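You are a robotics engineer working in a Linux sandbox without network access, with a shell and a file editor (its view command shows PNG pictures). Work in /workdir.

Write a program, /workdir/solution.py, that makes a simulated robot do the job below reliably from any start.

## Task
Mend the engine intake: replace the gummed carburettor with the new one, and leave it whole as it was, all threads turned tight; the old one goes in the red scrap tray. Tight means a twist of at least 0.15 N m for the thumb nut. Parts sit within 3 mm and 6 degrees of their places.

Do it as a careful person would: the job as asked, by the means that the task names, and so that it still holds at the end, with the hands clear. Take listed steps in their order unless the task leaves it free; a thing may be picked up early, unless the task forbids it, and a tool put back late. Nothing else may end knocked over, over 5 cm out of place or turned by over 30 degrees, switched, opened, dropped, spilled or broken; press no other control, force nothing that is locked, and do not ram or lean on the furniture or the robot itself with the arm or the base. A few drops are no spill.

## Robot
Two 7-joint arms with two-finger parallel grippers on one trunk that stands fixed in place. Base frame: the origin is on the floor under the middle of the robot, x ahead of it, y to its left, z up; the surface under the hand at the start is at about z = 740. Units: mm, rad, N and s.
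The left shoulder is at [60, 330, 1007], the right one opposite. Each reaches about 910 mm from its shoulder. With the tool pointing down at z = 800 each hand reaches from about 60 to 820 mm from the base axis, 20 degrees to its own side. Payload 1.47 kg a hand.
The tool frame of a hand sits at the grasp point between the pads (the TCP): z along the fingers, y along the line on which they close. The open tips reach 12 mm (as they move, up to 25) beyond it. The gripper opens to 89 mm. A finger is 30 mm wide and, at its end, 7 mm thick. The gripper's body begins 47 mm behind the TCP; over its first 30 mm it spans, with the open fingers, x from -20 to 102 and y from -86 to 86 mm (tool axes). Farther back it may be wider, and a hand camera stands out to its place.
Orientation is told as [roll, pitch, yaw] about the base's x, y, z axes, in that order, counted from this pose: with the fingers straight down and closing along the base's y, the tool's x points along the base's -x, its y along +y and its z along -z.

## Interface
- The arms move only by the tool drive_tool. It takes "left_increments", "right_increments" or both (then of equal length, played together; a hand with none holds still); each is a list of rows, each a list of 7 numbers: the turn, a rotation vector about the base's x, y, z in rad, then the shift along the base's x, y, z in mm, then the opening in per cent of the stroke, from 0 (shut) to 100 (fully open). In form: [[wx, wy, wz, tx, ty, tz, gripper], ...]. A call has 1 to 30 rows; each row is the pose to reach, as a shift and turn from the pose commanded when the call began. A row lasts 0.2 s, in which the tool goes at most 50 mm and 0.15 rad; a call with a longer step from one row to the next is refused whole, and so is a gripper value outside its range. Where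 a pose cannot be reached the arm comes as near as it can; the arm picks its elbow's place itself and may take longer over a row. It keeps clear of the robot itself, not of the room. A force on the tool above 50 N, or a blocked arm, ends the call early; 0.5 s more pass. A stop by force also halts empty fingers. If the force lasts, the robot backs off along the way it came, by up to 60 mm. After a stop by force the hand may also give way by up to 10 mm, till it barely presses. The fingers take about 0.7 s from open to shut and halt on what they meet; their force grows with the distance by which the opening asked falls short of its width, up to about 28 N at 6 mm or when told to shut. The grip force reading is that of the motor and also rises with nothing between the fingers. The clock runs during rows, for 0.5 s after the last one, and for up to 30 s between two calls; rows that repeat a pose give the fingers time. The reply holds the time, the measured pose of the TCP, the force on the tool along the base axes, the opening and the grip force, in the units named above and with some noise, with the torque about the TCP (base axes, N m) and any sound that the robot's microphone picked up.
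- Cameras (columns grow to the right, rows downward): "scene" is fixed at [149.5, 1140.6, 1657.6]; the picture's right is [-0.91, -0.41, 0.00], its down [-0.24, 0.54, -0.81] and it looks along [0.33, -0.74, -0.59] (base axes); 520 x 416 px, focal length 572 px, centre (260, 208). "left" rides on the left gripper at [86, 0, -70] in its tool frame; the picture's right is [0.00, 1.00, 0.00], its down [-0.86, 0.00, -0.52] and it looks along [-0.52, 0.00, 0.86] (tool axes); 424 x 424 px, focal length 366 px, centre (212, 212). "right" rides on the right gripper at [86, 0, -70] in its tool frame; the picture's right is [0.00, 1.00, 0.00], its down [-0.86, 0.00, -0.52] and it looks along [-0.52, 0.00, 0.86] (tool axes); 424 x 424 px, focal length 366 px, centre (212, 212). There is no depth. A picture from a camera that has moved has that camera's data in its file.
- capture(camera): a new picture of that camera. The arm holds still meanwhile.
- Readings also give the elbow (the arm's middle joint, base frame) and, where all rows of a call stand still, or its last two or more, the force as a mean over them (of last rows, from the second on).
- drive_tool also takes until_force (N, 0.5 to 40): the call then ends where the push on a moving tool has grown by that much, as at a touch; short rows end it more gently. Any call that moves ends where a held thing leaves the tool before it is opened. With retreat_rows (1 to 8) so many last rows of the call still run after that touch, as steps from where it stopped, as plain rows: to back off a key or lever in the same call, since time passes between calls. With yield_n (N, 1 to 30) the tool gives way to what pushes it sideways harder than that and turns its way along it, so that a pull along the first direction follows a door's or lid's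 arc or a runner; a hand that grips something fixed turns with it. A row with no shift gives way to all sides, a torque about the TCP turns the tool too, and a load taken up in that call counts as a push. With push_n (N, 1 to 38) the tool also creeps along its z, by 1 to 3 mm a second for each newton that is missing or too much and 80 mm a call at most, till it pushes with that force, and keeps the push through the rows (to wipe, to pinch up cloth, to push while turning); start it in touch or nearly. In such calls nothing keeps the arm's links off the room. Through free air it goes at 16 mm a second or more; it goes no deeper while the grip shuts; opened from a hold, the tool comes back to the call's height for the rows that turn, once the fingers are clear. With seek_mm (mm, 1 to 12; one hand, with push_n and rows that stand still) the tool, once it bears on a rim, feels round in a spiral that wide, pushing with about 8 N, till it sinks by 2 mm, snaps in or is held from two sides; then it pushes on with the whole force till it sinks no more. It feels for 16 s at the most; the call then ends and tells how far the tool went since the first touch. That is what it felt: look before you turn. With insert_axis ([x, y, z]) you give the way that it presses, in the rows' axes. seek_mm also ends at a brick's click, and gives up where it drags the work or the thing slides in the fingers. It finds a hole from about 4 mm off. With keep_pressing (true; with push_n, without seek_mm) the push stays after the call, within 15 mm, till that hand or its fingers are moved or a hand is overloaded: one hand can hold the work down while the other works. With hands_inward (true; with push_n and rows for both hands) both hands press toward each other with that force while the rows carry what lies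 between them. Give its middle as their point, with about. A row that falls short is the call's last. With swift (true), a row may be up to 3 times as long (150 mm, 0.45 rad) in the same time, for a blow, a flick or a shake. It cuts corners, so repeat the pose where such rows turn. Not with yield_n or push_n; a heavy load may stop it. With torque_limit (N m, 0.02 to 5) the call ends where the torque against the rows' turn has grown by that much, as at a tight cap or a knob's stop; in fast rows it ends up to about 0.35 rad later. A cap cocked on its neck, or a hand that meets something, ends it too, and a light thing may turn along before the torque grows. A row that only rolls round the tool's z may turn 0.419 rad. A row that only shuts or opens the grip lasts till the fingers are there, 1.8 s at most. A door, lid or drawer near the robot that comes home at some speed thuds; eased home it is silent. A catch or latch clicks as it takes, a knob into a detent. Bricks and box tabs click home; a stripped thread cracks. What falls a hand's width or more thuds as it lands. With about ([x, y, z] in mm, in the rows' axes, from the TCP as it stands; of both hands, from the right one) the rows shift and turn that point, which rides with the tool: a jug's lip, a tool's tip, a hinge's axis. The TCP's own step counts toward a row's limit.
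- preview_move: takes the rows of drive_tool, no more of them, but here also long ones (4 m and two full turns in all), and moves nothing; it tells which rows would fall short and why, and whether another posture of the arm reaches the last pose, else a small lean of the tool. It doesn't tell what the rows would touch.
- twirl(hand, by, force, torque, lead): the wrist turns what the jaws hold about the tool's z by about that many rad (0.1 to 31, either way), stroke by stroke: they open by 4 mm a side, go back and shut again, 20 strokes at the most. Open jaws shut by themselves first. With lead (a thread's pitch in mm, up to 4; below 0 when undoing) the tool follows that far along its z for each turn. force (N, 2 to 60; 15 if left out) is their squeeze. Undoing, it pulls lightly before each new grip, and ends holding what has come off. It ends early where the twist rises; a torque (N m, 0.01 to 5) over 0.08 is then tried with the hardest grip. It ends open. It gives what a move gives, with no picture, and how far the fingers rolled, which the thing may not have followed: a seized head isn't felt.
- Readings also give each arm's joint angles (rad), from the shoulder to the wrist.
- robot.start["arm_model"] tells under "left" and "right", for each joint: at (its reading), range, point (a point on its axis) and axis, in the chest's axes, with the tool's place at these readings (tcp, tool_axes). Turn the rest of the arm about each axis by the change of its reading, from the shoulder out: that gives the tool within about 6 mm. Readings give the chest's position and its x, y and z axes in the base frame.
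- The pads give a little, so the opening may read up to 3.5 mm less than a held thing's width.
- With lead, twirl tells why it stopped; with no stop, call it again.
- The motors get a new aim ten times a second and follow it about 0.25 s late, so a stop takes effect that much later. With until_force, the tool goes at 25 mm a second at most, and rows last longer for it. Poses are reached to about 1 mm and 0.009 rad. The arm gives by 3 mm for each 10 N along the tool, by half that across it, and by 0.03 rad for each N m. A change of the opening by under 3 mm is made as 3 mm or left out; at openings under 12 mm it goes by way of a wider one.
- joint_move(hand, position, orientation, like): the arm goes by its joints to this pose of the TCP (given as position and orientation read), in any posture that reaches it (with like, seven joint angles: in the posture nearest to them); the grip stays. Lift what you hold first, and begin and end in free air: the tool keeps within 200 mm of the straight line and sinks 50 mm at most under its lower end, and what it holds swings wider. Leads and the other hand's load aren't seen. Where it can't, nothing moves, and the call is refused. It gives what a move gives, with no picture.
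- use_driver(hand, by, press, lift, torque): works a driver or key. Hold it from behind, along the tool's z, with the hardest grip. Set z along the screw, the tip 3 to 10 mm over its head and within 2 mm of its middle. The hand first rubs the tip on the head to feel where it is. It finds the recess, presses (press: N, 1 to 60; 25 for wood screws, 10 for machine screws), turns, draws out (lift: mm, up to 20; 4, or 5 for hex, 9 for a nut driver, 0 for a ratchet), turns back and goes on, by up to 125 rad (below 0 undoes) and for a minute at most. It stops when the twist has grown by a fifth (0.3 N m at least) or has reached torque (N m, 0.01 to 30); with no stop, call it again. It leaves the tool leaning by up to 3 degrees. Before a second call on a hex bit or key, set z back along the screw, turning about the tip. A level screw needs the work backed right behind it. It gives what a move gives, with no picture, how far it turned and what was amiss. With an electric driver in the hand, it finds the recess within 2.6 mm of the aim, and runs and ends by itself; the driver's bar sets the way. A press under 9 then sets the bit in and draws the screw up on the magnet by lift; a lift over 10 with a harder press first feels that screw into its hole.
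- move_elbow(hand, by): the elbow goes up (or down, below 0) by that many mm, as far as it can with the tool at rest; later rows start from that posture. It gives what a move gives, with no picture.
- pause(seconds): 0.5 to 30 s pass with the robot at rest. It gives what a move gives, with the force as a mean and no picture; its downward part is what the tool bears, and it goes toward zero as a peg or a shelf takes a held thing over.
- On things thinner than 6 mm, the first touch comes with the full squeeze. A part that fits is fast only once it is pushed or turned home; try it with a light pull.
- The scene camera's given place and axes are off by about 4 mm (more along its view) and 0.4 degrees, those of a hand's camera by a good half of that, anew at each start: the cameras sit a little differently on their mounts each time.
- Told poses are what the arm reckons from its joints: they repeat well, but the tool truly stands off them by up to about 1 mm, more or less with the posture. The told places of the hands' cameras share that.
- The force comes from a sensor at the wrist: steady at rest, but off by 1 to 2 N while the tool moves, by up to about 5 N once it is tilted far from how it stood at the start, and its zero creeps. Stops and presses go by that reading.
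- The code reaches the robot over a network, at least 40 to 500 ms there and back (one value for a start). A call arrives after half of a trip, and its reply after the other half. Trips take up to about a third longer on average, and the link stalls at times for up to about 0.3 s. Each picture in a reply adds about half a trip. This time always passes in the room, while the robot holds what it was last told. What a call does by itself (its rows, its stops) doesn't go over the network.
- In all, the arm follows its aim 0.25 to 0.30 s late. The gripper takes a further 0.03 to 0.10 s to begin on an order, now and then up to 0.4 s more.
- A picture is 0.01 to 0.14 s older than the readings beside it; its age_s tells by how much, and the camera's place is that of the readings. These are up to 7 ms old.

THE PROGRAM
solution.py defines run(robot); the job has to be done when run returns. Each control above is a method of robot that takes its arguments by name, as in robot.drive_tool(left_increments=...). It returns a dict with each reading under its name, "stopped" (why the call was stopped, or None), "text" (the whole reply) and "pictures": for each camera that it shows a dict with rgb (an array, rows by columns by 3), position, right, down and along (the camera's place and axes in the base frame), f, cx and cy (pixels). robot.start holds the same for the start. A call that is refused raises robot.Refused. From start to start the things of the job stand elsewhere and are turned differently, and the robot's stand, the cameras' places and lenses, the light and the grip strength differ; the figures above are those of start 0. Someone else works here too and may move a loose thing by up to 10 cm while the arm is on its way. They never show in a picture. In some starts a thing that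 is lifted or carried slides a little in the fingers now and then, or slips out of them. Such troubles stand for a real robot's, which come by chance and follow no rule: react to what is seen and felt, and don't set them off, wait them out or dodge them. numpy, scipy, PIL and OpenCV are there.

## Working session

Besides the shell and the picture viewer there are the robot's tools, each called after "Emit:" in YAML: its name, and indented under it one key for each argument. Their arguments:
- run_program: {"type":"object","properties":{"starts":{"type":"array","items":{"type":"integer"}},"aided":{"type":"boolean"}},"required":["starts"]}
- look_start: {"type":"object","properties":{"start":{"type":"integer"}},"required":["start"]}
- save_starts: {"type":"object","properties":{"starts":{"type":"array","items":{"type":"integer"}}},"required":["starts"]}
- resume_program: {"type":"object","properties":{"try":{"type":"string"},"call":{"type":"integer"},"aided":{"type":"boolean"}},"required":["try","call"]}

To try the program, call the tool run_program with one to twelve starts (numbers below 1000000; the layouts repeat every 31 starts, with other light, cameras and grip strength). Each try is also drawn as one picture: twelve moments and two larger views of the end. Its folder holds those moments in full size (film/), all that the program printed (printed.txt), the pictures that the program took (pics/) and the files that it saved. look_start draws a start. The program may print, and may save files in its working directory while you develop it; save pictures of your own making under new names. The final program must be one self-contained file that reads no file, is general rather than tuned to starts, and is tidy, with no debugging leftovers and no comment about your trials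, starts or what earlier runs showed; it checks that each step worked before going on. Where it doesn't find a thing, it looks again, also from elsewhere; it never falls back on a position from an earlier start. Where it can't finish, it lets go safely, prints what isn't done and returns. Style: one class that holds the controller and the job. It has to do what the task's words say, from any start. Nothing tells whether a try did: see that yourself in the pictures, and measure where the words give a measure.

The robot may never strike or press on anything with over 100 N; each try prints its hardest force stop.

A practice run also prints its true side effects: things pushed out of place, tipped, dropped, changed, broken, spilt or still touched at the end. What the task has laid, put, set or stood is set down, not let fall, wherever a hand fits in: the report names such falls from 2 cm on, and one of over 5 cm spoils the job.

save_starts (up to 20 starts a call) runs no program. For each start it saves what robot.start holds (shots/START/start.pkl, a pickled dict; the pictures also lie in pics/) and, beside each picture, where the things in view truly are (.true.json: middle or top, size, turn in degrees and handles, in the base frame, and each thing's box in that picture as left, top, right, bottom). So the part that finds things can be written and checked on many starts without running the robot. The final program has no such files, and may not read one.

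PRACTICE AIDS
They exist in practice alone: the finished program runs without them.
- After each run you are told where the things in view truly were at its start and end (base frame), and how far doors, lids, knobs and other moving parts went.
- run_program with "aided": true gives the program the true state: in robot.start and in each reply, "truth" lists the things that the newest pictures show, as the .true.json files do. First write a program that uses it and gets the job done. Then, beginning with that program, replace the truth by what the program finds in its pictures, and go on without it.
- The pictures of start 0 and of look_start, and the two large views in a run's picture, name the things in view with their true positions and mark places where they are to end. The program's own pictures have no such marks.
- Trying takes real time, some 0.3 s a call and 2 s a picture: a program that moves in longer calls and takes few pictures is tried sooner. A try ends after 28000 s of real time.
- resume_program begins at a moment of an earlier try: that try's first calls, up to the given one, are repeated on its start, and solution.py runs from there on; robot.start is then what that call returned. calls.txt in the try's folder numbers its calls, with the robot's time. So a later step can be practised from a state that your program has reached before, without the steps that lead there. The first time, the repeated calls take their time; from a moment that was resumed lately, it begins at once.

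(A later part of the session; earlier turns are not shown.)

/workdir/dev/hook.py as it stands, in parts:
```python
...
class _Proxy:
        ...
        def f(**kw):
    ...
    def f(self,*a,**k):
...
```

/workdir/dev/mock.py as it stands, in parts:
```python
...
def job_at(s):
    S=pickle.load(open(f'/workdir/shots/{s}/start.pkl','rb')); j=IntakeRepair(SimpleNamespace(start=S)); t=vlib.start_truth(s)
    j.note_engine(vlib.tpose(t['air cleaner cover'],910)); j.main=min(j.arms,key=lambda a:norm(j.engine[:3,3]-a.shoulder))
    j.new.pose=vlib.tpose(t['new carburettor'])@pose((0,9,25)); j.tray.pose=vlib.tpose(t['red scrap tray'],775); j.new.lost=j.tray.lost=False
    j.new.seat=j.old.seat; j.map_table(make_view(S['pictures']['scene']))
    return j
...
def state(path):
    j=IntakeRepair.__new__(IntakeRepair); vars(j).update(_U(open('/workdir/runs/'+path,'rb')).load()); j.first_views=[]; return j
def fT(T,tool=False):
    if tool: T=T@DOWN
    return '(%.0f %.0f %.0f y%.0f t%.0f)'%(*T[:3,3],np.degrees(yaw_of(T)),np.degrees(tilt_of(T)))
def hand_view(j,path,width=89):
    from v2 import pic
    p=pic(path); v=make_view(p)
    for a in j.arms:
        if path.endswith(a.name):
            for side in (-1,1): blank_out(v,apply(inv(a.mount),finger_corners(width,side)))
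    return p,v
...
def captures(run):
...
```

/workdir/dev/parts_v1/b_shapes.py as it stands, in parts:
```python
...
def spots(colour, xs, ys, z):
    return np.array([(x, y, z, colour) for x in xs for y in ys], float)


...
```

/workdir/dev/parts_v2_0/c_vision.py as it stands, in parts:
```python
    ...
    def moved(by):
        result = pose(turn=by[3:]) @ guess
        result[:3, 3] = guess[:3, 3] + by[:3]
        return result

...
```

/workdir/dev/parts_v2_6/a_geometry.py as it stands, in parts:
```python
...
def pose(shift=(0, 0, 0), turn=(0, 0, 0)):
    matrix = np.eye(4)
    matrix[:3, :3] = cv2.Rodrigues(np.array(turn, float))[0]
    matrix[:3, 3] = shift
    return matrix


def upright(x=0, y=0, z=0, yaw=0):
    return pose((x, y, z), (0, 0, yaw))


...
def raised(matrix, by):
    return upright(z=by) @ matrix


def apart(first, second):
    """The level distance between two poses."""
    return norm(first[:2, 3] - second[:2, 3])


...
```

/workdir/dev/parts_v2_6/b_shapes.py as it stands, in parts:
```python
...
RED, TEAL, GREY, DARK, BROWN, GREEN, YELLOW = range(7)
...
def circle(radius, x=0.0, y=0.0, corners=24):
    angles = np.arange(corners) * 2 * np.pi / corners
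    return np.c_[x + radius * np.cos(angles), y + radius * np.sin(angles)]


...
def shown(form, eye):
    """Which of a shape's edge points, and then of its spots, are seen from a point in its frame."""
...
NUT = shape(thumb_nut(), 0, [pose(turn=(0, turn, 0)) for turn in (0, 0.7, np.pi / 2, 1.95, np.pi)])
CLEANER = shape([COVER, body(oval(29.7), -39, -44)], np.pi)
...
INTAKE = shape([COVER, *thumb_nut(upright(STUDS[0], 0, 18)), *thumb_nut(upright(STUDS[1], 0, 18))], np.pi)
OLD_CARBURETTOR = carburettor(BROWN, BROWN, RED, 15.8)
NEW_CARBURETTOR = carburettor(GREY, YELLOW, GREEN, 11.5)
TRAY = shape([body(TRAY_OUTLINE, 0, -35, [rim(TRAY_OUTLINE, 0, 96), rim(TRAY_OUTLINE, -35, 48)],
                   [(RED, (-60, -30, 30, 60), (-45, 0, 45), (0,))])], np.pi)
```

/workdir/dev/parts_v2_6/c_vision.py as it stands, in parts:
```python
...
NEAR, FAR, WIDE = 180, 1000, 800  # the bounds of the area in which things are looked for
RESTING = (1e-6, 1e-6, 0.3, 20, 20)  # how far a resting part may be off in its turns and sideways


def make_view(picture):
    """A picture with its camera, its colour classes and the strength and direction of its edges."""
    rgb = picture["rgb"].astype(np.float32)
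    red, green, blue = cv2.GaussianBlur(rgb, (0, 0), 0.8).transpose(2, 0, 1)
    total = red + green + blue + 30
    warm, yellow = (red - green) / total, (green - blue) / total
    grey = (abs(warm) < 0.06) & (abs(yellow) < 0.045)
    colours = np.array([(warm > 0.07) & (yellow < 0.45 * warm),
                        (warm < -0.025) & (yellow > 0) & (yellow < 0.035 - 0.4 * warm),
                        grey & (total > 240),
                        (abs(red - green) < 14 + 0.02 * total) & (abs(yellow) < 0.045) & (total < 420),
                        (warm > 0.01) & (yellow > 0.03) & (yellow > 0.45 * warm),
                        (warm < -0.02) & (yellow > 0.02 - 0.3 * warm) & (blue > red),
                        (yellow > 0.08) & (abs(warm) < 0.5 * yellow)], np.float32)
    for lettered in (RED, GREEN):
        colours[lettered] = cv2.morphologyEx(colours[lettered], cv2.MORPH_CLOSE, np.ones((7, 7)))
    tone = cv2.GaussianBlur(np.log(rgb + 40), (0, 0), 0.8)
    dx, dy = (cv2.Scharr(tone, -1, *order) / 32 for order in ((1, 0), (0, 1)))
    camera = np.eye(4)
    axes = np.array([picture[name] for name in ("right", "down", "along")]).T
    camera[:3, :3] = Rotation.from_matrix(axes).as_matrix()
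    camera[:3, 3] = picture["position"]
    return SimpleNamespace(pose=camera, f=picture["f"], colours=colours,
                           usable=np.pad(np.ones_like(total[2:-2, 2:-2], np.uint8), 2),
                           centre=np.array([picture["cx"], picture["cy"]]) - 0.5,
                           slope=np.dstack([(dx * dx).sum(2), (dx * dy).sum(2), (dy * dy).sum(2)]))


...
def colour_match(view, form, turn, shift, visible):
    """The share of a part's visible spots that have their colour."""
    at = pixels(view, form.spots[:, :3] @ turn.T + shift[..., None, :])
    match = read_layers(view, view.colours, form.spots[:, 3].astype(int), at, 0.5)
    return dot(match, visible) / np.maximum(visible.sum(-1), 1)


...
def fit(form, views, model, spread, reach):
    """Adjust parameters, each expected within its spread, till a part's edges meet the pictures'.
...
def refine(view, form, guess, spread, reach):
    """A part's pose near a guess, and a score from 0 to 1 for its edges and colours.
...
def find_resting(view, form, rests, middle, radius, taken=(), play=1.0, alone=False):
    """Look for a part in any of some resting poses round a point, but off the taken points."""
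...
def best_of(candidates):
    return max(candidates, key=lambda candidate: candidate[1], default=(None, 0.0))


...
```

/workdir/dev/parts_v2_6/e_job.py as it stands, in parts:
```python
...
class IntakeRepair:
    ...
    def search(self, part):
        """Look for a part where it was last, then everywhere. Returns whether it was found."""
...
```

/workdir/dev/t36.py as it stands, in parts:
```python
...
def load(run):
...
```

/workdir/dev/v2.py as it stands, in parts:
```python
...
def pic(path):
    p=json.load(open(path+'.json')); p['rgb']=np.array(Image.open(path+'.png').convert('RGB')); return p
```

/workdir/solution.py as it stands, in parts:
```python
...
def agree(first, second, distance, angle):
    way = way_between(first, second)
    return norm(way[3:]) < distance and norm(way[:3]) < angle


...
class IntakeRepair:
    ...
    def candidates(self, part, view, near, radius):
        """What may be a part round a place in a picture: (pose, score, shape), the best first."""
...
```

```bash
cd /workdir/dev && cat > t43.py <<'E'
import pickle,numpy as np,cv2
out=pickle.load(open('carbs2.pkl','rb'))
from mock import NEW_CARBURETTOR as f,GREEN,DARK,GREY,YELLOW
col=f.spots[:,3].astype(int)
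im=np.full((800,1600,3),255,np.uint8)
A=lambda w,y:(int(480+w*1600),int(640-y*1600))
B=lambda t,w:(int(820+t),int(300-w*1600))
for v in np.arange(-.3,.41,.05):
    cv2.line(im,A(v,-.1),A(v,.4),(220,)*3); cv2.line(im,A(-.3,v),A(.2,v),(220,)*3); cv2.line(im,B(0,v),B(780,v),(220,)*3)
    cv2.putText(im,'%.2f'%v,A(v,-.09),0,.4,0); cv2.putText(im,'%.2f'%v,A(-.3,v),0,.4,0); cv2.putText(im,'%.2f'%v,B(0,v),0,.4,0)
for t in range(100,800,100): cv2.line(im,B(t,-.3),B(t,.2),(220,)*3); cv2.putText(im,str(t),B(t,-.3),0,.4,0)
for o in out:
    if o['kind']!='new' or o['e']<0.6 or o['dist']>330: continue
    for c,k in ((GREEN,(0,180,0)),(DARK,(0,0,0)),(GREY,(200,100,200)),(YELLOW,(0,160,255))):
        for w,y,t in o['ch'][o['vis']&(col==c)]:
            cv2.circle(im,A(w,y),1,k,-1); cv2.circle(im,B(t,w),1,k,-1)
    w,y,t=o['teal']; cv2.circle(im,A(w,y),3,(255,0,0),-1); cv2.circle(im,B(t,w),3,(255,0,0),-1)
cv2.imwrite('/workdir/view/a.png',im)
import collections
by=collections.defaultdict(list)
for o in out:
    if o['kind']=='new' and o['dist']<330 and o['e']>0.5: by[o['run'],o['path'][-4:]].append(o)
for k,os_ in by.items():
    r=lambda c:np.mean(np.concatenate([o['m'][o['vis']&(col==c)] for o in os_]+[[]]))
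    print(k,len(os_),'sc %.2f e %.2f'%(min(o['sc'] for o in os_),min(o['e'] for o in os_)),'green %.2f dark %.2f grey %.2f yel %.2f'%(r(GREEN),r(DARK),r(GREY),r(YELLOW)),np.mean([o['teal'] for o in os_],0).round(3).tolist(),'tg %.2f'%np.mean([o['tg'] for o in os_]))
E
python3 t43.py 2>/dev/null
```

```text
('024_start11', 'left') 3 sc 0.57 e 0.65 green 1.00 dark 0.62 grey 0.90 yel nan [-0.17399999499320984, 0.03799999877810478, 315.5249938964844] tg 0.01
('024_start11', 'ight') 4 sc 0.62 e 0.70 green 0.85 dark 1.00 grey 0.75 yel nan [-0.17900000512599945, 0.027000000700354576, 334.0069885253906] tg 0.00
('024_start13', 'left') 1 sc 0.60 e 0.75 green 0.56 dark nan grey 0.89 yel nan [-0.16599999368190765, 0.03999999910593033, 323.5669860839844] tg 0.01
('024_start13', 'ight') 4 sc 0.67 e 0.69 green 0.79 dark 0.88 grey 0.86 yel nan [-0.1589999943971634, 0.02500000037252903, 342.74700927734375] tg 0.00
('024_start34', 'left') 3 sc 0.60 e 0.74 green 0.84 dark 0.25 grey 0.92 yel nan [-0.13300000131130219, 0.04600000008940697, 263.50299072265625] tg 0.21
('024_start7', 'left') 3 sc 0.61 e 0.74 green 0.75 dark 1.00 grey 0.86 yel nan [-0.16599999368190765, 0.050999999046325684, 298.64300537109375] tg 0.02
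('024_start7', 'ight') 2 sc 0.69 e 0.71 green 1.00 dark 1.00 grey 0.90 yel nan [-0.16200000047683716, 0.04899999871850014, 300.61199951171875] tg 0.01
('025_start15', 'left') 1 sc 0.65 e 0.68 green 0.88 dark 1.00 grey 0.90 yel nan [-0.1420000046491623, 0.04600000008940697, 277.4840087890625] tg 0.12
('025_start15', 'ight') 3 sc 0.66 e 0.67 green 1.00 dark 1.00 grey 0.87 yel nan [-0.15700000524520874, 0.03799999877810478, 291.21099853515625] tg 0.01
('025_start16', 'ight') 4 sc 0.31 e 0.52 green 0.64 dark nan grey 0.97 yel nan [-0.14800000190734863, 0.035999998450279236, 281.9949951171875] tg 0.01
('025_start20', 'left') 7 sc 0.50 e 0.70 green 0.69 dark 0.81 grey 0.80 yel nan [-0.15399999916553497, 0.04100000113248825, 289.84100341796875] tg 0.01
('025_start21', 'left') 3 sc 0.54 e 0.63 green 0.78 dark 1.00 grey 0.86 yel nan [-0.16200000047683716, 0.0430000014603138, 312.7820129394531] tg 0.01
('025_start23', 'ight') 3 sc 0.61 e 0.68 green 1.00 dark 0.58 grey 0.79 yel nan [-0.17599999904632568, 0.03999999910593033, 332.31201171875] tg 0.02
('025_start24', 'left') 3 sc 0.65 e 0.74 green 1.00 dark 0.79 grey 0.77 yel nan [-0.1589999943971634, 0.032999999821186066, 304.0199890136719] tg 0.00
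('025_start24', 'ight') 2 sc 0.67 e 0.68 green 0.88 dark 1.00 grey 0.75 yel nan [-0.1850000023841858, 0.019999999552965164, 309.89599609375] tg 0.00
('025_start25', 'left') 5 sc 0.62 e 0.69 green 0.84 dark 0.79 grey 0.89 yel nan [-0.15800000727176666, 0.04800000041723251, 272.7569885253906] tg 0.07
('025_start65', 'left') 3 sc 0.53 e 0.72 green 0.68 dark 0.38 grey 0.85 yel nan [-0.1469999998807907, 0.0560000017285347, 287.7229919433594] tg 0.26
('033_start26', 'left') 3 sc 0.55 e 0.68 green 0.83 dark 0.62 grey 0.73 yel nan [-0.17599999904632568, 0.050999999046325684, 258.69000244140625] tg 0.11
('033_start27', 'left') 1 sc 0.75 e 0.78 green 0.89 dark 0.88 grey 1.00 yel nan [-0.17399999499320984, 0.0430000014603138, 327.27099609375] tg 0.00
('033_start27', 'ight') 2 sc 0.60 e 0.64 green 0.75 dark 0.88 grey 0.85 yel nan [-0.1599999964237213, 0.050999999046325684, 291.010009765625] tg 0.02
('033_start30', 'left') 1 sc 0.54 e 0.77 green 0.12 dark nan grey 0.80 yel nan [-0.15700000524520874, 0.050999999046325684, 266.33099365234375] tg 0.02
('033_start30', 'ight') 2 sc 0.61 e 0.66 green 0.62 dark 0.81 grey 0.90 yel nan [-0.15399999916553497, 0.04899999871850014, 290.38299560546875] tg 0.04
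('033_start31', 'left') 3 sc 0.64 e 0.66 green 1.00 dark 0.96 grey 0.90 yel nan [-0.17100000381469727, 0.01899999938905239, 286.66900634765625] tg 0.00
('033_start33', 'ight') 4 sc 0.65 e 0.67 green 0.97 dark 0.88 grey 0.82 yel nan [-0.17000000178813934, 0.02800000086426735, 324.0379943847656] tg 0.00
('033_start35', 'left') 3 sc 0.68 e 0.75 green 0.95 dark 0.75 grey 0.88 yel nan [-0.16699999570846558, 0.041999999433755875, 298.7049865722656] tg 0.05
('033_start35', 'ight') 2 sc 0.66 e 0.69 green 1.00 dark 0.75 grey 0.85 yel nan [-0.16599999368190765, 0.052000001072883606, 276.8949890136719] tg 0.05
('034_start127', 'left') 5 sc 0.59 e 0.73 green 0.98 dark 0.12 grey 0.86 yel nan [-0.1599999964237213, 0.041999999433755875, 267.1669921875] tg 0.05
('034_start37', 'ight') 3 sc 0.66 e 0.71 green 1.00 dark 0.81 grey 0.83 yel nan [-0.17299999296665192, 0.014000000432133675, 282.24798583984375] tg 0.00
('034_start41', 'ight') 2 sc 0.39 e 0.72 green 0.00 dark 0.00 grey 0.60 yel nan [-0.16500000655651093, 0.06800000369548798, 276.510986328125] tg 0.65
('034_start43', 'left') 1 sc 0.74 e 0.76 green 1.00 dark nan grey 0.90 yel nan [-0.16500000655651093, 0.054999999701976776, 283.9289855957031] tg 0.05
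('034_start43', 'ight') 2 sc 0.48 e 0.65 green 0.38 dark 0.81 grey 0.80 yel nan [-0.15299999713897705, 0.05000000074505806, 285.9339904785156] tg 0.07
('034_start45', 'left') 1 sc 0.58 e 0.76 green 0.50 dark 0.50 grey 0.88 yel nan [-0.1589999943971634, 0.054999999701976776, 325.2619934082031] tg 0.15
('034_start45', 'ight') 2 sc 0.69 e 0.71 green 1.00 dark 1.00 grey 0.90 yel nan [-0.14800000190734863, 0.05000000074505806, 286.5769958496094] tg 0.13
('034_start48', 'left') 1 sc 0.63 e 0.78 green 0.50 dark nan grey 1.00 yel nan [-0.17499999701976776, 0.04399999976158142, 368.37200927734375] tg 0.01
('034_start48', 'ight') 2 sc 0.64 e 0.70 green 1.00 dark 0.75 grey 0.75 yel nan [-0.17499999701976776, 0.0430000014603138, 354.89599609375] tg 0.02
('034_start49', 'left') 6 sc 0.40 e 0.59 green 0.18 dark nan grey 0.93 yel nan [-0.1550000011920929, 0.05299999937415123, 304.3949890136719] tg 0.13
('034_start49', 'ight') 3 sc 0.68 e 0.69 green 1.00 dark 0.94 grey 0.79 yel nan [-0.15199999511241913, 0.039000000804662704, 283.2040100097656] tg 0.02
('034_start50', 'left') 3 sc 0.68 e 0.69 green 1.00 dark 1.00 grey 0.82 yel nan [-0.16099999845027924, 0.035999998450279236, 261.3580017089844] tg 0.01
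('034_start59', 'left') 1 sc 0.76 e 0.78 green 1.00 dark nan grey 0.90 yel nan [-0.16599999368190765, 0.05000000074505806, 294.2510070800781] tg 0.01
('034_start59', 'ight') 2 sc 0.56 e 0.63 green 0.88 dark 0.81 grey 0.75 yel nan [-0.1589999943971634, 0.039000000804662704, 314.6659851074219] tg 0.01
('034_start60', 'ight') 7 sc 0.42 e 0.70 green 0.00 dark 0.23 grey 0.72 yel nan [-0.13300000131130219, 0.05900000035762787, 305.2720031738281] tg 0.57
('034_start60', 'left') 7 sc 0.55 e 0.68 green 0.46 dark 1.00 grey 1.00 yel nan [-0.16099999845027924, 0.05000000074505806, 295.97100830078125] tg 0.08
```

View /workdir/view/a.png

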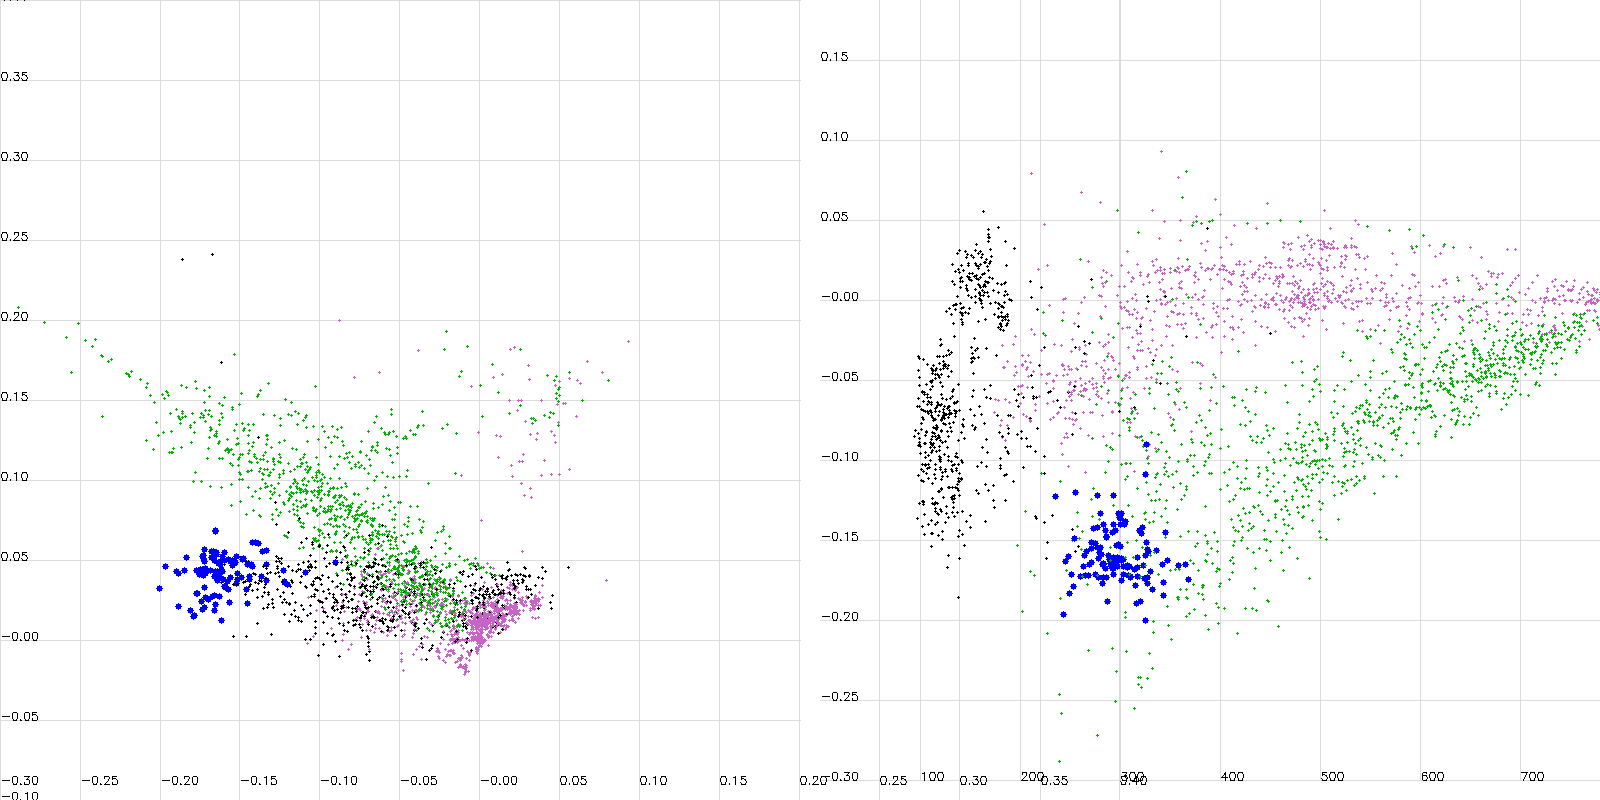

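```bash
cd /workdir/dev && cp -r parts parts_v2_7pre && python3 - <<'E'
s=open('parts/c_vision.py').read()
s=s.replace('''def make_view(picture):
''','''def balanced(rgb):
    """A picture with its colour cast taken out, as told by the hue of the table."""
    red, green, blue = rgb.transpose(2, 0, 1) + 1
    table = (red < 0.72 * green) & (green > 50)
    cast = np.median(green[table] / blue[table]) / TABLE_HUE if table.mean() > 0.02 else 1.0
    return rgb * np.float32([1 / cast, 1, cast])


def make_view(picture):
''')
s=s.replace('''cv2.GaussianBlur(rgb, (0, 0), 0.8).transpose(2, 0, 1)
    total''','''balanced(cv2.GaussianBlur(rgb, (0, 0), 0.8)).transpose(2, 0, 1)
    total''')
s=s.replace('''RESTING = (''','''TABLE_HUE = 1.1  # green over blue on the table in white light
RESTING = (''')
open('parts/c_vision.py','w').write(s)
E
cat > t44.py <<'E'
from mock import *
from v2 import pic
import collections,mock
out=[o for o in pickle.load(open('carbs2.pkl','rb')) if o['dist']<330 and o['e']>0.58]
def colour(v,form,T):
    seen=inv(v.pose)@T; vis=shown(form,inv(seen)[:3,3])[len(form.edges):]
    return colour_match(v,form,seen[:3,:3],seen[:3,3],vis)
try: E=pickle.load(open('carbs3.pkl','rb'))
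except: E={}
res=collections.defaultdict(list)
bal=balanced
for o in out:
    p=pic(o['path']); form=NEW_CARBURETTOR if o['kind']=='new' else OLD_CARBURETTOR
    T=o['T']; flip=lambda T:T@pose((0,0,-50),(0,np.pi,0))
    Ts=[T,T@upright(yaw=np.pi),flip(T),flip(T@upright(yaw=np.pi))]
    for name,hue in (('raw',None),('1.08',1.08),('1.10',1.1),('1.12',1.12)):
        TABLE_HUE=hue; mock.TABLE_HUE=hue; mock.balanced=bal if hue else (lambda x:x)
        v=make_view(p)
        if o['path'] not in E: E[o['path']]=[fit(form,[v],lambda x:[inv(v.pose)@moved(t,x)],(*RESTING,1),1)[1] for t in Ts]
        s=[e*(0.4+0.6*colour(v,form,t)) for e,t in zip(E[o['path']],Ts)]
        res[name,o['kind']].append((s[0],s[0]/max(s[1],s[3]),s[0]/s[2],o['path'][14:]))
pickle.dump(E,open('carbs3.pkl','wb'))
for k in sorted(res,key=lambda k:k[::-1]):
    a=np.array([r[:3] for r in res[k]])
    print(k,len(a),*['%s %s'%(n,np.percentile(a[:,i],(0,3,10,50)).round(2)) for i,n in enumerate(('score','rev','flip'))])
for kind in('new','gum'):
  for i in range(3): print(kind,i,[(round(float(r[i]),2),r[3]) for r in sorted(res['1.10',kind],key=lambda r:r[i])[:4]])
E
export OMP_NUM_THREADS=1 OPENBLAS_NUM_THREADS=1; timeout 250 python3 t44.py
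```

```text
('1.08', 'gum') 80 score [0.57 0.58 0.6  0.65] rev [0.89 0.91 1.06 1.55] flip [0.92 1.   1.02 1.59]
('1.10', 'gum') 80 score [0.57 0.58 0.6  0.66] rev [0.89 0.91 1.08 1.55] flip [0.92 1.   1.02 1.59]
('1.12', 'gum') 80 score [0.57 0.59 0.6  0.66] rev [0.89 0.91 1.08 1.55] flip [0.92 1.   1.02 1.59]
('raw', 'gum') 80 score [0.57 0.58 0.6  0.65] rev [0.89 0.93 1.07 1.53] flip [0.97 0.99 1.02 1.54]
('1.08', 'new') 122 score [0.48 0.53 0.61 0.68] rev [1.05 1.24 1.49 1.72] flip [0.66 1.24 1.29 1.41]
('1.10', 'new') 122 score [0.45 0.55 0.61 0.68] rev [1.05 1.27 1.5  1.71] flip [0.66 1.23 1.28 1.42]
('1.12', 'new') 122 score [0.45 0.56 0.6  0.68] rev [1.05 1.27 1.49 1.71] flip [0.66 1.21 1.27 1.42]
('raw', 'new') 122 score [0.39 0.43 0.49 0.67] rev [0.88 1.04 1.18 1.65] flip [0.67 0.85 1.05 1.37]
new 0 [(0.45, '034_start49/pics/038_left'), (0.49, '025_start20/pics/379_left'), (0.51, '025_start20/pics/389_left'), (0.55, '025_start65/pics/036_left')]
new 1 [(1.05, '025_start20/pics/427_left'), (1.25, '034_start60/pics/360_left'), (1.25, '034_start60/pics/345_left'), (1.27, '034_start60/pics/319_left')]
new 2 [(0.66, '025_start20/pics/379_left'), (0.67, '025_start20/pics/389_left'), (1.19, '025_start20/pics/131_left'), (1.22, '034_start59/pics/279_right')]
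gum 0 [(0.57, '034_start59/pics/213_right'), (0.57, '025_start15/pics/215_right'), (0.58, '025_start21/pics/209_left'), (0.58, '025_start16/pics/233_right')]
gum 1 [(0.89, '034_start50/pics/236_left'), (0.89, '025_start25/pics/236_left'), (0.91, '024_start7/pics/241_right'), (0.91, '025_start23/pics/240_right')]
gum 2 [(0.92, '024_start7/pics/241_right'), (0.99, '034_start50/pics/236_left'), (0.99, '025_start20/pics/319_left'), (1.0, '033_start31/pics/234_left')]
```

```bash
cd /workdir/dev && cat > t45.py <<'E'
from mock import *
from v2 import pic
import collections,mock,os
bal=balanced
F={'first thumb':NUT,'second thumb':NUT,'scrap tray':TRAY,'air cleaner':CLEANER}
res=collections.defaultdict(list); teal=[]; casts=[]
for run in sorted(os.listdir('/workdir/runs')):
    if run[:3] not in('033','034'): continue
    for path,n,w,lines in captures(run):
        for l in lines:
            m=re.search(r'cand (first thumb|second thumb|scrap tray|air cleaner)',l)
            if m:
                cs=[tuple(map(float,c)) for c in re.findall(r'\((\S+) (\S+) (\S+) y(\S+) t(\S+)\)([\d.]+)',l)]
                if not cs or cs[0][4]>3 or cs[0][5]<0.5 or 'scene' in path: break
                x,y,z,yaw,_,s=cs[0]; form=F[m[1]]; p=pic(path); r=[]
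                for b in (lambda x:x,bal):
                    mock.balanced=b; v=make_view(p)
                    T,sc=refine(v,form,upright(x,y,z,np.radians(yaw)),(1e-6,1e-6,0.1,20,20,2),10) if not r else refine(v,form,T,(1e-6,1e-6,0.1,20,20,2),1)
                    seen=inv(v.pose)@T; vis=shown(form,inv(seen)[:3,3])[len(form.edges):]
                    r+=[colour_match(v,form,seen[:3,:3],seen[:3,3],vis),v.colours[TEAL].mean(),v.colours[RED].mean()]
                res[m[1][-4:]].append(r)
                rgb=cv2.GaussianBlur(p['rgb'].astype(np.float32),(0,0),.8); casts.append(bal(rgb)[...,2].sum()/rgb[...,2].sum())
                break
for k,r in res.items():
    a=np.array(r); P=lambda x:np.percentile(x,(0,3,10,50,100)).round(2)
    print(k,len(a),'raw',P(a[:,0]),'bal',P(a[:,3]),'teal d',P(a[:,4]-a[:,1]),'red d',P(a[:,5]-a[:,2]))
print(np.percentile(casts,(0,5,50,95,100)))
E
cat > t46.py <<'E'
from mock import *
import os
# first views of saved starts: is the best sighting of the engine, the new carburettor and the tray right?
import mock
bal=balanced
ss=sorted(map(int,os.listdir('/workdir/shots')))[::4][:9]
for s in ss:
    o=str(s)
    for b in (lambda x:x,bal):
        mock.balanced=b; j=job_at(s); v=j.first_views[0]
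        T,sc=best_of(find_resting(v,INTAKE,[upright(z=910)],j.engine[:2,3],90)); o+=' | eng %.2f %.0f'%(sc,apart(T,j.engine) if sc else -1)
        for p in (j.new,j.tray):
            T,sc=best_of(find_resting(v,p.form,[raised(p.form.rests[0],740)],p.pose[:2,3],60)); o+=' %.2f %.0f'%(sc,apart(T,p.pose) if sc else -1)
        o+=' bare %d'%j.bare.sum()
    print(o)
E
export OMP_NUM_THREADS=1 OPENBLAS_NUM_THREADS=1; (timeout 120 python3 t46.py > /tmp/t46.txt 2>&1 &) ; timeout 120 python3 t45.py; sleep 3; cat /tmp/t46.txt
```

```text
tray 76 raw [0.5  0.5  0.52 0.92 1.  ] bal [0.5  0.5  0.52 0.92 1.  ] teal d [-0.02 -0.02  0.    0.02  0.07] red d [-0.01 -0.   -0.   -0.    0.  ]
humb 67 raw [0.88 0.88 1.   1.   1.  ] bal [0.88 1.   1.   1.   1.  ] teal d [-0.04 -0.01 -0.    0.02  0.14] red d [-0. -0. -0.  0.  0.]
aner 60 raw [1. 1. 1. 1. 1.] bal [1. 1. 1. 1. 1.] teal d [-0.05 -0.02 -0.    0.02  0.11] red d [-0.02 -0.01 -0.01 -0.    0.01]
[0.94 0.96 1.03 1.07 1.09]
```

```bash
cd /workdir && cat dev/parts/a_geometry.py dev/parts/d_arms.py; cat dev/build.py
```

```text
"""Replace the gummed carburettor of an engine intake with the new one.

Lengths are in mm and angles in rad; a pose is a 4 x 4 matrix. The frame of a part lies in the
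middle of its top face, with x along the line of the studs, y to the back and z up. The pieces
of the air cleaner all share the frame of its cover.
"""
from contextlib import suppress
from itertools import chain, islice, product
from types import SimpleNamespace

import cv2
import numpy as np
from numpy.linalg import inv, norm
from scipy.ndimage import maximum_filter1d
from scipy.spatial import ConvexHull
from scipy.spatial.transform import Rotation

# ------------------------------------------------------------------------------------ geometry

DOWN = np.diag([-1.0, 1.0, -1.0, 1.0])  # the tool at yaw 0 with its fingers straight down


def pose(shift=(0, 0, 0), turn=(0, 0, 0)):
    matrix = np.eye(4)
    matrix[:3, :3] = cv2.Rodrigues(np.array(turn, float))[0]
    matrix[:3, 3] = shift
    return matrix


def upright(x=0, y=0, z=0, yaw=0):
    return pose((x, y, z), (0, 0, yaw))


def apply(matrix, points):
    """Points moved by a pose, or by each of a stack of poses."""
    shift = matrix[:3, 3] if matrix.ndim == 2 else matrix[:, None, :3, 3]
    return np.asarray(points, float) @ np.swapaxes(matrix[..., :3, :3], -1, -2) + shift


def dot(first, second):
    return (first * second).sum(-1)


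def unit(vectors):
    return vectors / (norm(vectors, axis=-1, keepdims=True) + 1e-12)


def turn_of(matrix):
    return Rotation.from_matrix(matrix[:3, :3]).as_rotvec()


def way_between(start, goal):
    """The turn and the shift, in the base frame, that lead from one pose to another."""
    return np.r_[turn_of(goal @ inv(start)), goal[:3, 3] - start[:3, 3]]


def moved(start, way):
    goal = pose(turn=way[:3]) @ start
    goal[:3, 3] = start[:3, 3] + way[3:]
    return goal


def steps_between(start, goal, length, angle):
    """Evenly spaced poses that lead from one pose to another in steps of at most that size."""
    way = way_between(start, goal)
    count = int(max(norm(way[:3]) / angle, norm(way[3:]) / length)) + 1
    return [moved(start, way * row / count) for row in range(1, count + 1)]


def yaw_of(matrix):
    return np.arctan2(matrix[1, 0] - matrix[0, 1], matrix[0, 0] + matrix[1, 1])


def tilt_of(matrix):
    return np.arccos(np.clip(matrix[..., 2, 2], -1, 1))


def wrap(angle):
    return (angle + np.pi) % (2 * np.pi) - np.pi


def raised(matrix, by):
    return upright(z=by) @ matrix


def apart(first, second):
    """The level distance between two poses."""
    return norm(first[:2, 3] - second[:2, 3])


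def agree(first, second, distance, angle):
    way = way_between(first, second)
    return norm(way[3:]) < distance and norm(way[:3]) < angle


# ---------------------------------------------------------------------------------------- arms

STROKE = 89.0
UPPER_ARM, FOREARM, HAND, WRIST_OFFSET = 297.7, 351.1, 247.0, 76.0
REACH = 636.0  # from the shoulder to the wrist, a little short of full stretch
ROLL = 2.8  # the usable range of the last joint, either way
INBOARD = 340.0  # up to here to either side, the elbow stays away from what stands next to the robot
PARKING = np.array([280.0, 350.0])  # where the left hand waits; the right one waits opposite
GRIPPER_CORNERS = np.array([*product((-20, 102), (-86, 86), (-47,)), (-57, -20, -80), (-57, 20, -80)])


def make_arm(start, name, side):
    shoulder = np.array(start["arm_model"][name]["point"][0]) @ np.array(start["chest axes"])
    return SimpleNamespace(name=name, side=side, shoulder=shoulder + start["chest position"],
                           opening=STROKE, load=None, held=STROKE, parked=False)


def wrist_of(arm, tool):
    """The wrist's place as seen from the shoulder, and the way in which the hand stands off it."""
    fingers = tool[..., :3, 2]
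    hub = tool[..., :3, 3] - HAND * fingers - arm.shoulder
    outward = hub * (1, 1, 0)
    spoke = unit(outward - dot(outward, fingers)[..., None] * fingers)
    return hub - WRIST_OFFSET * spoke, spoke


def roll_of(arm, tool):
    """The angle of the last joint at a pose of the tool."""
    _, spoke = wrist_of(arm, tool)
    return arm.side * np.arctan2(dot(spoke, tool[..., :3, 1]), dot(spoke, tool[..., :3, 0]))


def rolled_to(arm, tool, roll):
    """The pose turned about the fingers till the last joint is at an angle."""
    return tool @ upright(yaw=arm.side * (roll_of(arm, tool) - roll))


def pointing_down(arm, point, roll):
    return rolled_to(arm, pose(point) @ DOWN, roll)


def posture(arm, tool):
    """Rough joint angles for a pose of the tool, with the elbow straight above the arm's line."""
    wrist, _ = wrist_of(arm, tool)
    span = min(norm(wrist), REACH)
    lift = np.arccos((UPPER_ARM ** 2 + span ** 2 - FOREARM ** 2) / (2 * UPPER_ARM * span))
    bend = np.arccos((span ** 2 - UPPER_ARM ** 2 - FOREARM ** 2) / (2 * UPPER_ARM * FOREARM))
    shoulder, elbow = np.arccos(wrist[2] / norm(wrist)) - lift - 0.172, bend + 0.395
    lean = np.arcsin(tool[:2, 2] @ unit(wrist[:2]))
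    return [-arm.side * np.arctan2(wrist[1], wrist[0]), shoulder, 0.0, elbow, 0.0,
            np.pi - lean - shoulder - elbow, roll_of(arm, tool)]


def strain(arm, tool):
    """How awkward a pose of the tool is for an arm: 0 at best, infinite if it is out of the question.

    Fingers that lean across the arm's plane make the elbow swing out.
    """
    wrist, _ = wrist_of(arm, tool)
    span, lean = norm(wrist, axis=-1), tilt_of(tool @ DOWN)
    roll = abs(roll_of(arm, tool)) + 0.3 * lean
    across = abs(np.cross(unit(wrist * (1, 1, 0)), tool[..., :3, 2])[..., 2])
    cost = (0.05 * roll + 2 * np.maximum(roll - 2.3, 0) + 2 * lean * (1 + lean) + 30 * across ** 2
            + np.maximum(span - 600, 0) / 40 + np.maximum(400 - span, 0) * lean / 30
            + np.maximum(arm.side * tool[..., 1, 3] - INBOARD, 0) / 100)
    cramped = (norm(wrist[..., :2], axis=-1) < 150 + 120 * lean) | (across > 0.4)
    in_the_way = norm(tool[..., :2, 3] - PARKING * (1, -arm.side), axis=-1) < 230
    return np.where((span > REACH) | cramped | in_the_way | (roll > ROLL + 0.05), np.inf, cost)


def within_reach(arm, tool):
    """The pose itself, or the nearest one toward the shoulder that the arm reaches."""
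    for _ in range(150):
        if norm(wrist_of(arm, tool)[0]) <= REACH:
            break
        tool = upright(*3 * unit(arm.shoulder[:2] - tool[:2, 3])) @ tool
    return tool


def lean_of(tool):
    """The turn that takes fingers which point straight down to those of a pose."""
    return unit(np.cross(tool[:3, 2], (0, 0, 1))) * tilt_of(tool @ DOWN)


def leaned(tool, lean):
    return moved(tool, np.r_[lean, 0, 0, 0])


def path_between(arm, start, goal):
    """Poses along the straight line between two, turning the way that the last joint allows."""
    ends = []
    for tool, roll in ((start, arm.roll), (goal, roll_of(arm, goal))):
        roll += wrap(roll_of(arm, leaned(tool, -lean_of(tool))) - roll)
        ends.append(np.r_[tool[:3, 3], lean_of(tool), roll])
    change = ends[1] - ends[0]
    count = int(max(norm(change[:3]) / 25, norm(change[3:]) / 0.11 + norm(change[:2]) / 50)) + 2
    return [leaned(pointing_down(arm, step[:3], step[6]), step[3:6]) for step in np.linspace(*ends, count)]


def opening_for(width):
    return np.minimum(width + 20, STROKE)


def tips_at(opening):
    """How far the finger tips reach beyond the TCP."""
    return np.sqrt(55 ** 2 - (opening / 2 - 9) ** 2) - 30


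def finger_corners(opening, side):
    """The corners of one finger in the tool's frame, with a margin."""
    return [(x, side * (opening / 2 + y), z) for x in (-17, 17)
            for z, back in ((tips_at(opening) + 2, 10), (-47, 28)) for y in (-3, back)]


def underside(tool, width):
    """The height of the hand's lowest point; the gripper's body counts with a margin."""
    x, y, z = np.moveaxis(tool[..., 2, :3], -1, 0)
    fingers = z * tips_at(width) - 15 * abs(x) - (width / 2 + 8) * abs(y)
    return tool[..., 2, 3] + np.minimum(fingers, (tool[..., 2, :3] @ GRIPPER_CORNERS.T).min(-1) - 8)


def clearance(arm, tool, width, points):
    """The distance to the nearest point from the forearm and the hand as it closes on a width."""
    x, y, z = np.moveaxis(apply(inv(tool), points).astype(np.float32), -1, 0)
    y, width = abs(y), np.float32(width)[..., None]
    outside = opening_for(width) / 2 + np.where(z < -15, 20, 8)
    gaps = [np.maximum.reduce([abs(x) - 15, width / 2 - y, y - outside, z - tips_at(width), -47 - z]),
            np.maximum.reduce([x - 102, np.where(z < -77, -60, -20) - x, y - 86, z + 47, -300 - z])]
    wrist, spoke = wrist_of(arm, tool)
    outward = arm.side * unit(np.cross(spoke, tool[..., :3, 2]))  # the forearm's end bulges that way
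    links = ((wrist, 70), (wrist + 42 * outward, 54), (0.82 * wrist + 20 * outward + (0, 0, 25), 70))
    gaps += [norm(points - arm.shoulder - link[..., None, :], axis=-1) - radius for link, radius in links]
    return np.minimum.reduce(gaps).min(-1, initial=200)


# --------------------------------------------------------------------------------------- parts

# Heights over the top of the air cleaner.
PASSAGE, NUT_TOP, STUD_TOP, CARBURETTOR_TOP, TABLE_TOP = 130.0, 18.0, 7.5, -44.0, -170.0
THREAD = 6.0  # how far a nut rides up its stud before it is free
PITCH = 1.0
TIGHT = 0.25  # N m
NUT_GRIP = upright(z=11) @ DOWN

ENGINE_BLOCKS = np.array([(46, 32, 62), (70, 13, 30)])  # head and clamps: half length, half width, height
ENGINE_POINTS = np.array([*product(np.linspace(-46, 46, 7), (-32, 32), (-108, -135)),
                          *product((-46, 46), (-16, 0, 16), (-108, -135)),
                          *product((-30, -15, 0, 15, 30), (-55, 55), (-122,)),
                          *product((0,), (-70, 70), (-128,)),
                          *product(np.linspace(-85, 85, 9), np.linspace(-60, 60, 7), (-168,)),
                          *product(STUDS, (0,), np.linspace(-94, STUD_TOP, 8))])


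def grips_round(frame, width, depth, effort=0.0, leans=np.arange(36) * np.pi / 18, slide=0.0):
    """Ways to grip across the y axis of a frame, with the tips so deep beyond its origin.

    Each has the tool's pose in the part's frame, the width between the pads and how much less it
    is liked than the best.
    """
    tips = pose((slide, 0, depth - tips_at(width)))
    return [(frame @ pose(turn=(0, lean, 0)) @ upright(yaw=yaw) @ DOWN @ tips, width, effort)
            for lean in leans for yaw in (0, np.pi)]


def nut_grips():
    """Across the head; and, to turn the nut over, with the corners or the very tips of the fingers."""
    ways = [*product(np.arange(6) * np.pi / 6, (7.4,), (0,), (0,)),
            *product((0,), (7.4,), (0.5,), (-6, 6)), *product((0,), (2.5,), (1.5,), (-3, 0, 3))]
    return [grip for yaw, depth, effort, slide in ways
            for grip in grips_round(upright(z=-6.5, yaw=yaw), 24.7, depth, effort, slide=slide)]


def carburettor_grips():
    """By the ears of the top flange or of both, by the flanges' faces, and over the bowl."""
    far_out = np.radians([-50, -45, -40, -30, 30, 40, 45, 50])
    return [*grips_round(upright(z=-3, yaw=np.pi / 2), 72, 6, leans=np.arange(-3, 4) * np.pi / 18),
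            *grips_round(upright(z=-25, yaw=np.pi / 2), 72, 20, 0.7),
            *grips_round(upright(z=-10, yaw=np.pi / 2), 72, 14, 2.0),
            *grips_round(upright(z=-40, yaw=np.pi / 2), 72, 14, 2.0),
            *grips_round(pose((0, 0, -25), (np.pi / 2, 0, 0)), 50, 8, 1.0),
            *grips_round(upright(0, -9, -25), 68, 14, 4.0),
            *(grip for skew in (-0.5, -0.33, 0.33, 0.5)
              for grip in grips_round(upright(0, -9, -25, skew), 70, 10, 4 + 6 * abs(skew), far_out))]


def side_grips(width, depth):
    return grips_round(np.eye(4), width, depth, leans=(0,))


def grip_table(grips):
    return np.array(grips, [("pose", float, (4, 4)), ("width", float), ("effort", float)])


def make_part(name, forms, grips, squeeze=0.0):
    """A loose thing that looks like one of some shapes. The fingers are told to shut to squeeze."""
    return SimpleNamespace(name=name, forms=forms, form=forms[0], grips=grip_table(grips),
                           squeeze=squeeze, pose=None, seat=None, lost=True, mounted=False, checked=[])


def heights_of(form, place):
    """The heights of a shape's lowest and highest points."""
    heights = apply(place, form.corners)[:, 2]
    return heights.min(), heights.max()


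def alike(found, known, period):
    """Of the poses that look the same as the one found, the one turned most like a known pose."""
    if known is None or found[:3, 2] @ known[:3, 2] < 0.9:
        return found
    turn = yaw_of(inv(found) @ known)
    return found @ upright(yaw=round(turn / period) * period if period else turn)


import sys,glob
src=''.join(open(f).read() for f in sorted(glob.glob('/workdir/dev/parts/*.py')))
for extra in sys.argv[1:]: src+=open(extra).read()
open('/workdir/solution.py','w').write(src)
compile(src,'solution.py','exec'); print(len(src.split('\n')),'lines')
```

```bash
cd /workdir/dev && cat /tmp/t46.txt; cat > t47.py <<'E'
from mock import *
from v2 import pic
for run,st,nums in (('034_start41','state_24.pkl',None),('034_start60',None,None),('034_start49',None,None)):
    import os
    sts=sorted([f for f in os.listdir('/workdir/runs/'+run) if f.startswith('state')],key=lambda f:int(f[6:-4]))
    j=state(run+'/'+sts[2 if run!='034_start41' else 1]); seen=0
    for path,n,w,lines in captures(run):
        l=[l for l in lines if 'cand new carb' in l]
        if not l or not any('< sight' in x for x in lines): continue
        c=re.search(r'\((\S+) (\S+) (\S+) y(\S+) t(\S+)\)([\d.]+)',l[0])
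        if not c or float(c[6])<0.3: continue
        seen+=1
        if seen>6: break
        p,v=hand_view(j,path,w); j.new.lost=True; j.new.pose=upright()
        cs=j.candidates(j.new,v,upright(float(c[1]),float(c[2]),790),25)
        other=[x for x in cs if not agree(x[0],cs[0][0],8,.3)]
        print(run,path[-9:],'was',c[0],'now',fT(cs[0][0]),'%.2f'%cs[0][1],'next',fT(other[0][0]),'%.2f'%other[0][1])
E
export OMP_NUM_THREADS=1 OPENBLAS_NUM_THREADS=1; timeout 100 python3 t47.py; cd ..; python3 dev/build.py; awk 'length>110' solution.py | head; python3 -m pyflakes solution.py 2>&1 | head
```

```text
0 | eng 0.60 8 0.49 6 0.69 4 bare 8005 | eng 0.60 8 0.63 6 0.69 4 bare 8541
4 | eng 0.59 5 0.45 8 0.76 11 bare 8461 | eng 0.59 5 0.43 8 0.76 11 bare 8527
8 | eng 0.61 12 0.43 16 0.62 24 bare 8045 | eng 0.63 12 0.50 15 0.62 24 bare 8324
12 | eng 0.75 11 0.36 13 0.18 17 bare 5798 | eng 0.77 11 0.36 13 0.18 17 bare 5878
16 | eng 0.59 5 0.52 3 0.80 3 bare 8174 | eng 0.59 5 0.56 3 0.80 3 bare 8292
20 | eng 0.74 9 0.35 10 0.55 11 bare 6234 | eng 0.74 9 0.40 10 0.55 11 bare 6267
24 | eng 0.78 3 0.40 4 0.68 5 bare 8056 | eng 0.78 3 0.34 4 0.68 5 bare 7995
28 | eng 0.61 12 0.48 11 0.71 12 bare 5790 | eng 0.66 12 0.60 11 0.71 12 bare 6230
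034_start41 037_right was (715.9 -7.5 790.0 y-65.5 t0.0)0.45 now (714 -6 788 y114 t0) 0.62 next (714 -6 738 y0 t180) 0.43
034_start41 124_right was (715.7 -7.5 790.2 y-65.5 t0.0)0.42 now (714 -6 788 y114 t0) 0.62 next (714 -6 738 y-108 t180) 0.46
034_start60 035_right was (800.3 -12.7 789.7 y-137.0 t0.0)0.52 now (801 -13 787 y43 t0) 0.65 next (801 -13 737 y180 t180) 0.45
034_start60 /288_left was (802.1 -9.9 786.7 y42.9 t0.0)0.59 now (802 -10 787 y43 t0) 0.70 next (802 -11 737 y180 t180) 0.42
034_start60 /294_left was (802.0 -10.0 786.5 y42.7 t0.0)0.59 now (802 -10 787 y43 t0) 0.72 next (802 -10 737 y-45 t180) 0.43
034_start60 /306_left was (523.3 82.4 786.2 y61.0 t0.0)0.55 now (523 82 786 y61 t0) 0.67 next (523 82 737 y135 t180) 0.39
034_start60 313_right was (522.4 78.8 739.1 y0.0 t180.0)0.53 now (523 78 787 y61 t0) 0.70 next (523 79 737 y90 t180) 0.52
034_start60 /319_left was (524.5 82.4 786.2 y61.1 t0.0)0.64 now (524 82 786 y61 t0) 0.71 next (524 82 787 y-119 t0) 0.56
034_start49 /038_left was (527.5 110.1 790.4 y72.7 t0.0)0.40 now (528 111 790 y73 t0) 0.45 next (528 111 740 y90 t180) 0.29
034_start49 /045_left was (528.0 111.6 790.1 y-107.7 t0.0)0.41 now (528 112 790 y72 t0) 0.61 next (528 112 740 y135 t180) 0.48
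034_start49 /059_left was (527.5 110.1 790.8 y72.6 t0.0)0.38 now (528 111 790 y73 t0) 0.42 next (528 111 740 y-63 t180) 0.27
034_start49 /065_left was (528.0 111.5 789.9 y-107.6 t0.0)0.40 now (528 112 790 y72 t0) 0.61 next (528 112 739 y104 t180) 0.49
034_start49 /130_left was (527.6 110.0 790.5 y72.7 t0.0)0.37 now (529 111 790 y73 t0) 0.44 next (528 111 740 y90 t180) 0.27
034_start49 /136_left was (528.0 111.7 790.2 y-107.6 t0.0)0.41 now (528 112 790 y72 t0) 0.63 next (528 112 740 y-90 t180) 0.48
1570 lines
python3.13: No module named pyflakes
```

```bash
cd /workdir && cp -r dev/parts dev/parts_v2_7 && python3 - <<'E'
import ast,re
s=open('solution.py').read(); t=ast.parse(s)
names=[n.name for n in ast.walk(t) if isinstance(n,ast.FunctionDef)]
for n in t.body:
    if isinstance(n,ast.Assign): names+=[x.id for tg in n.targets for x in ast.walk(tg) if isinstance(x,ast.Name)]
    if isinstance(n,(ast.Import,ast.ImportFrom)): names+=[a.asname or a.name for a in n.names]
print('unused',[n for n in names if len(re.findall(r'\b'+n+r'\b',s))<2])
print(re.findall(r'open\(|pickle|imwrite|truth|sleep|print\(.*',s))
print(len([n for n in t.body if isinstance(n,ast.ClassDef)]),'class')
E
grep -n "#" solution.py | grep -v -- "-----" | cut -c1-150; cp solution.py dev/solution_final_candidate.py
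```

```text
unused ['__init__']
['print(f"The {piece.name} is missing, unless it is stuck in the cover.")', 'print(f"Trouble: {mishap}.")', 'print(f"Giving up: {loss}.")', 'print(f"Not done: {\', \'.join(step[0] for step in steps)}." if steps else "The intake is mended.")']
1 class
20:DOWN = np.diag([-1.0, 1.0, -1.0, 1.0])  # the tool at yaw 0 with its fingers straight down
100:SIGHT_STEP = np.pi / 12  # between the directions from which a shape's visible points are listed
239:# A nut rests upright, leaning, on its rim or upside down. Set down at 1.95 rad, it settles on its rim.
252:WAYS = 8  # edge directions told apart
254:NEAR, FAR, WIDE = 180, 1000, 800  # the bounds of the area in which things are looked for
255:TABLE_HUE = 1.1  # green over blue on the table in white light
256:RESTING = (1e-6, 1e-6, 0.3, 20, 20)  # how far a resting part may be off in its turns and sideways
500:REACH = 636.0  # from the shoulder to the wrist, a little short of full stretch
501:ROLL = 2.8  # the usable range of the last joint, either way
502:INBOARD = 340.0  # up to here to either side, the elbow stays away from what stands next to the robot
503:PARKING = np.array([280.0, 350.0])  # where the left hand waits; the right one waits opposite
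625:    outward = arm.side * unit(np.cross(spoke, tool[..., :3, 2]))  # the forearm's end bulges that way
633:# Heights over the top of the air cleaner.
635:THREAD = 6.0  # how far a nut rides up its stud before it is free
637:TIGHT = 0.25  # N m
640:ENGINE_BLOCKS = np.array([(46, 32, 62), (70, 13, 30)])  # head and clamps: half length, half width, height
711:LIKELY, STRIKING = 0.33, 0.62  # the scores that are worth a first close look, and a second one
712:SURE = 0.45  # the score that counts as a sighting
713:REGRIP = 4.0  # the cost of setting a part down and taking it anew
734:        self.main = self.arms[0]  # the arm that works on the engine
735:        self.engine = None  # the pose of the air cleaner when it is fitted
737:        self.bare = np.zeros(CELLS.shape[:2], bool)  # where the table was seen to be free
748:        # The pieces of the air cleaner are handled singly only if it comes apart.
976:            if form is NUT:  # among other dark things only its round faces give a nut away
1421:        rough[:2, 3] = (places[1] + places[3])[:2, 3] / 2  # from opposite sides the errors cancel
```

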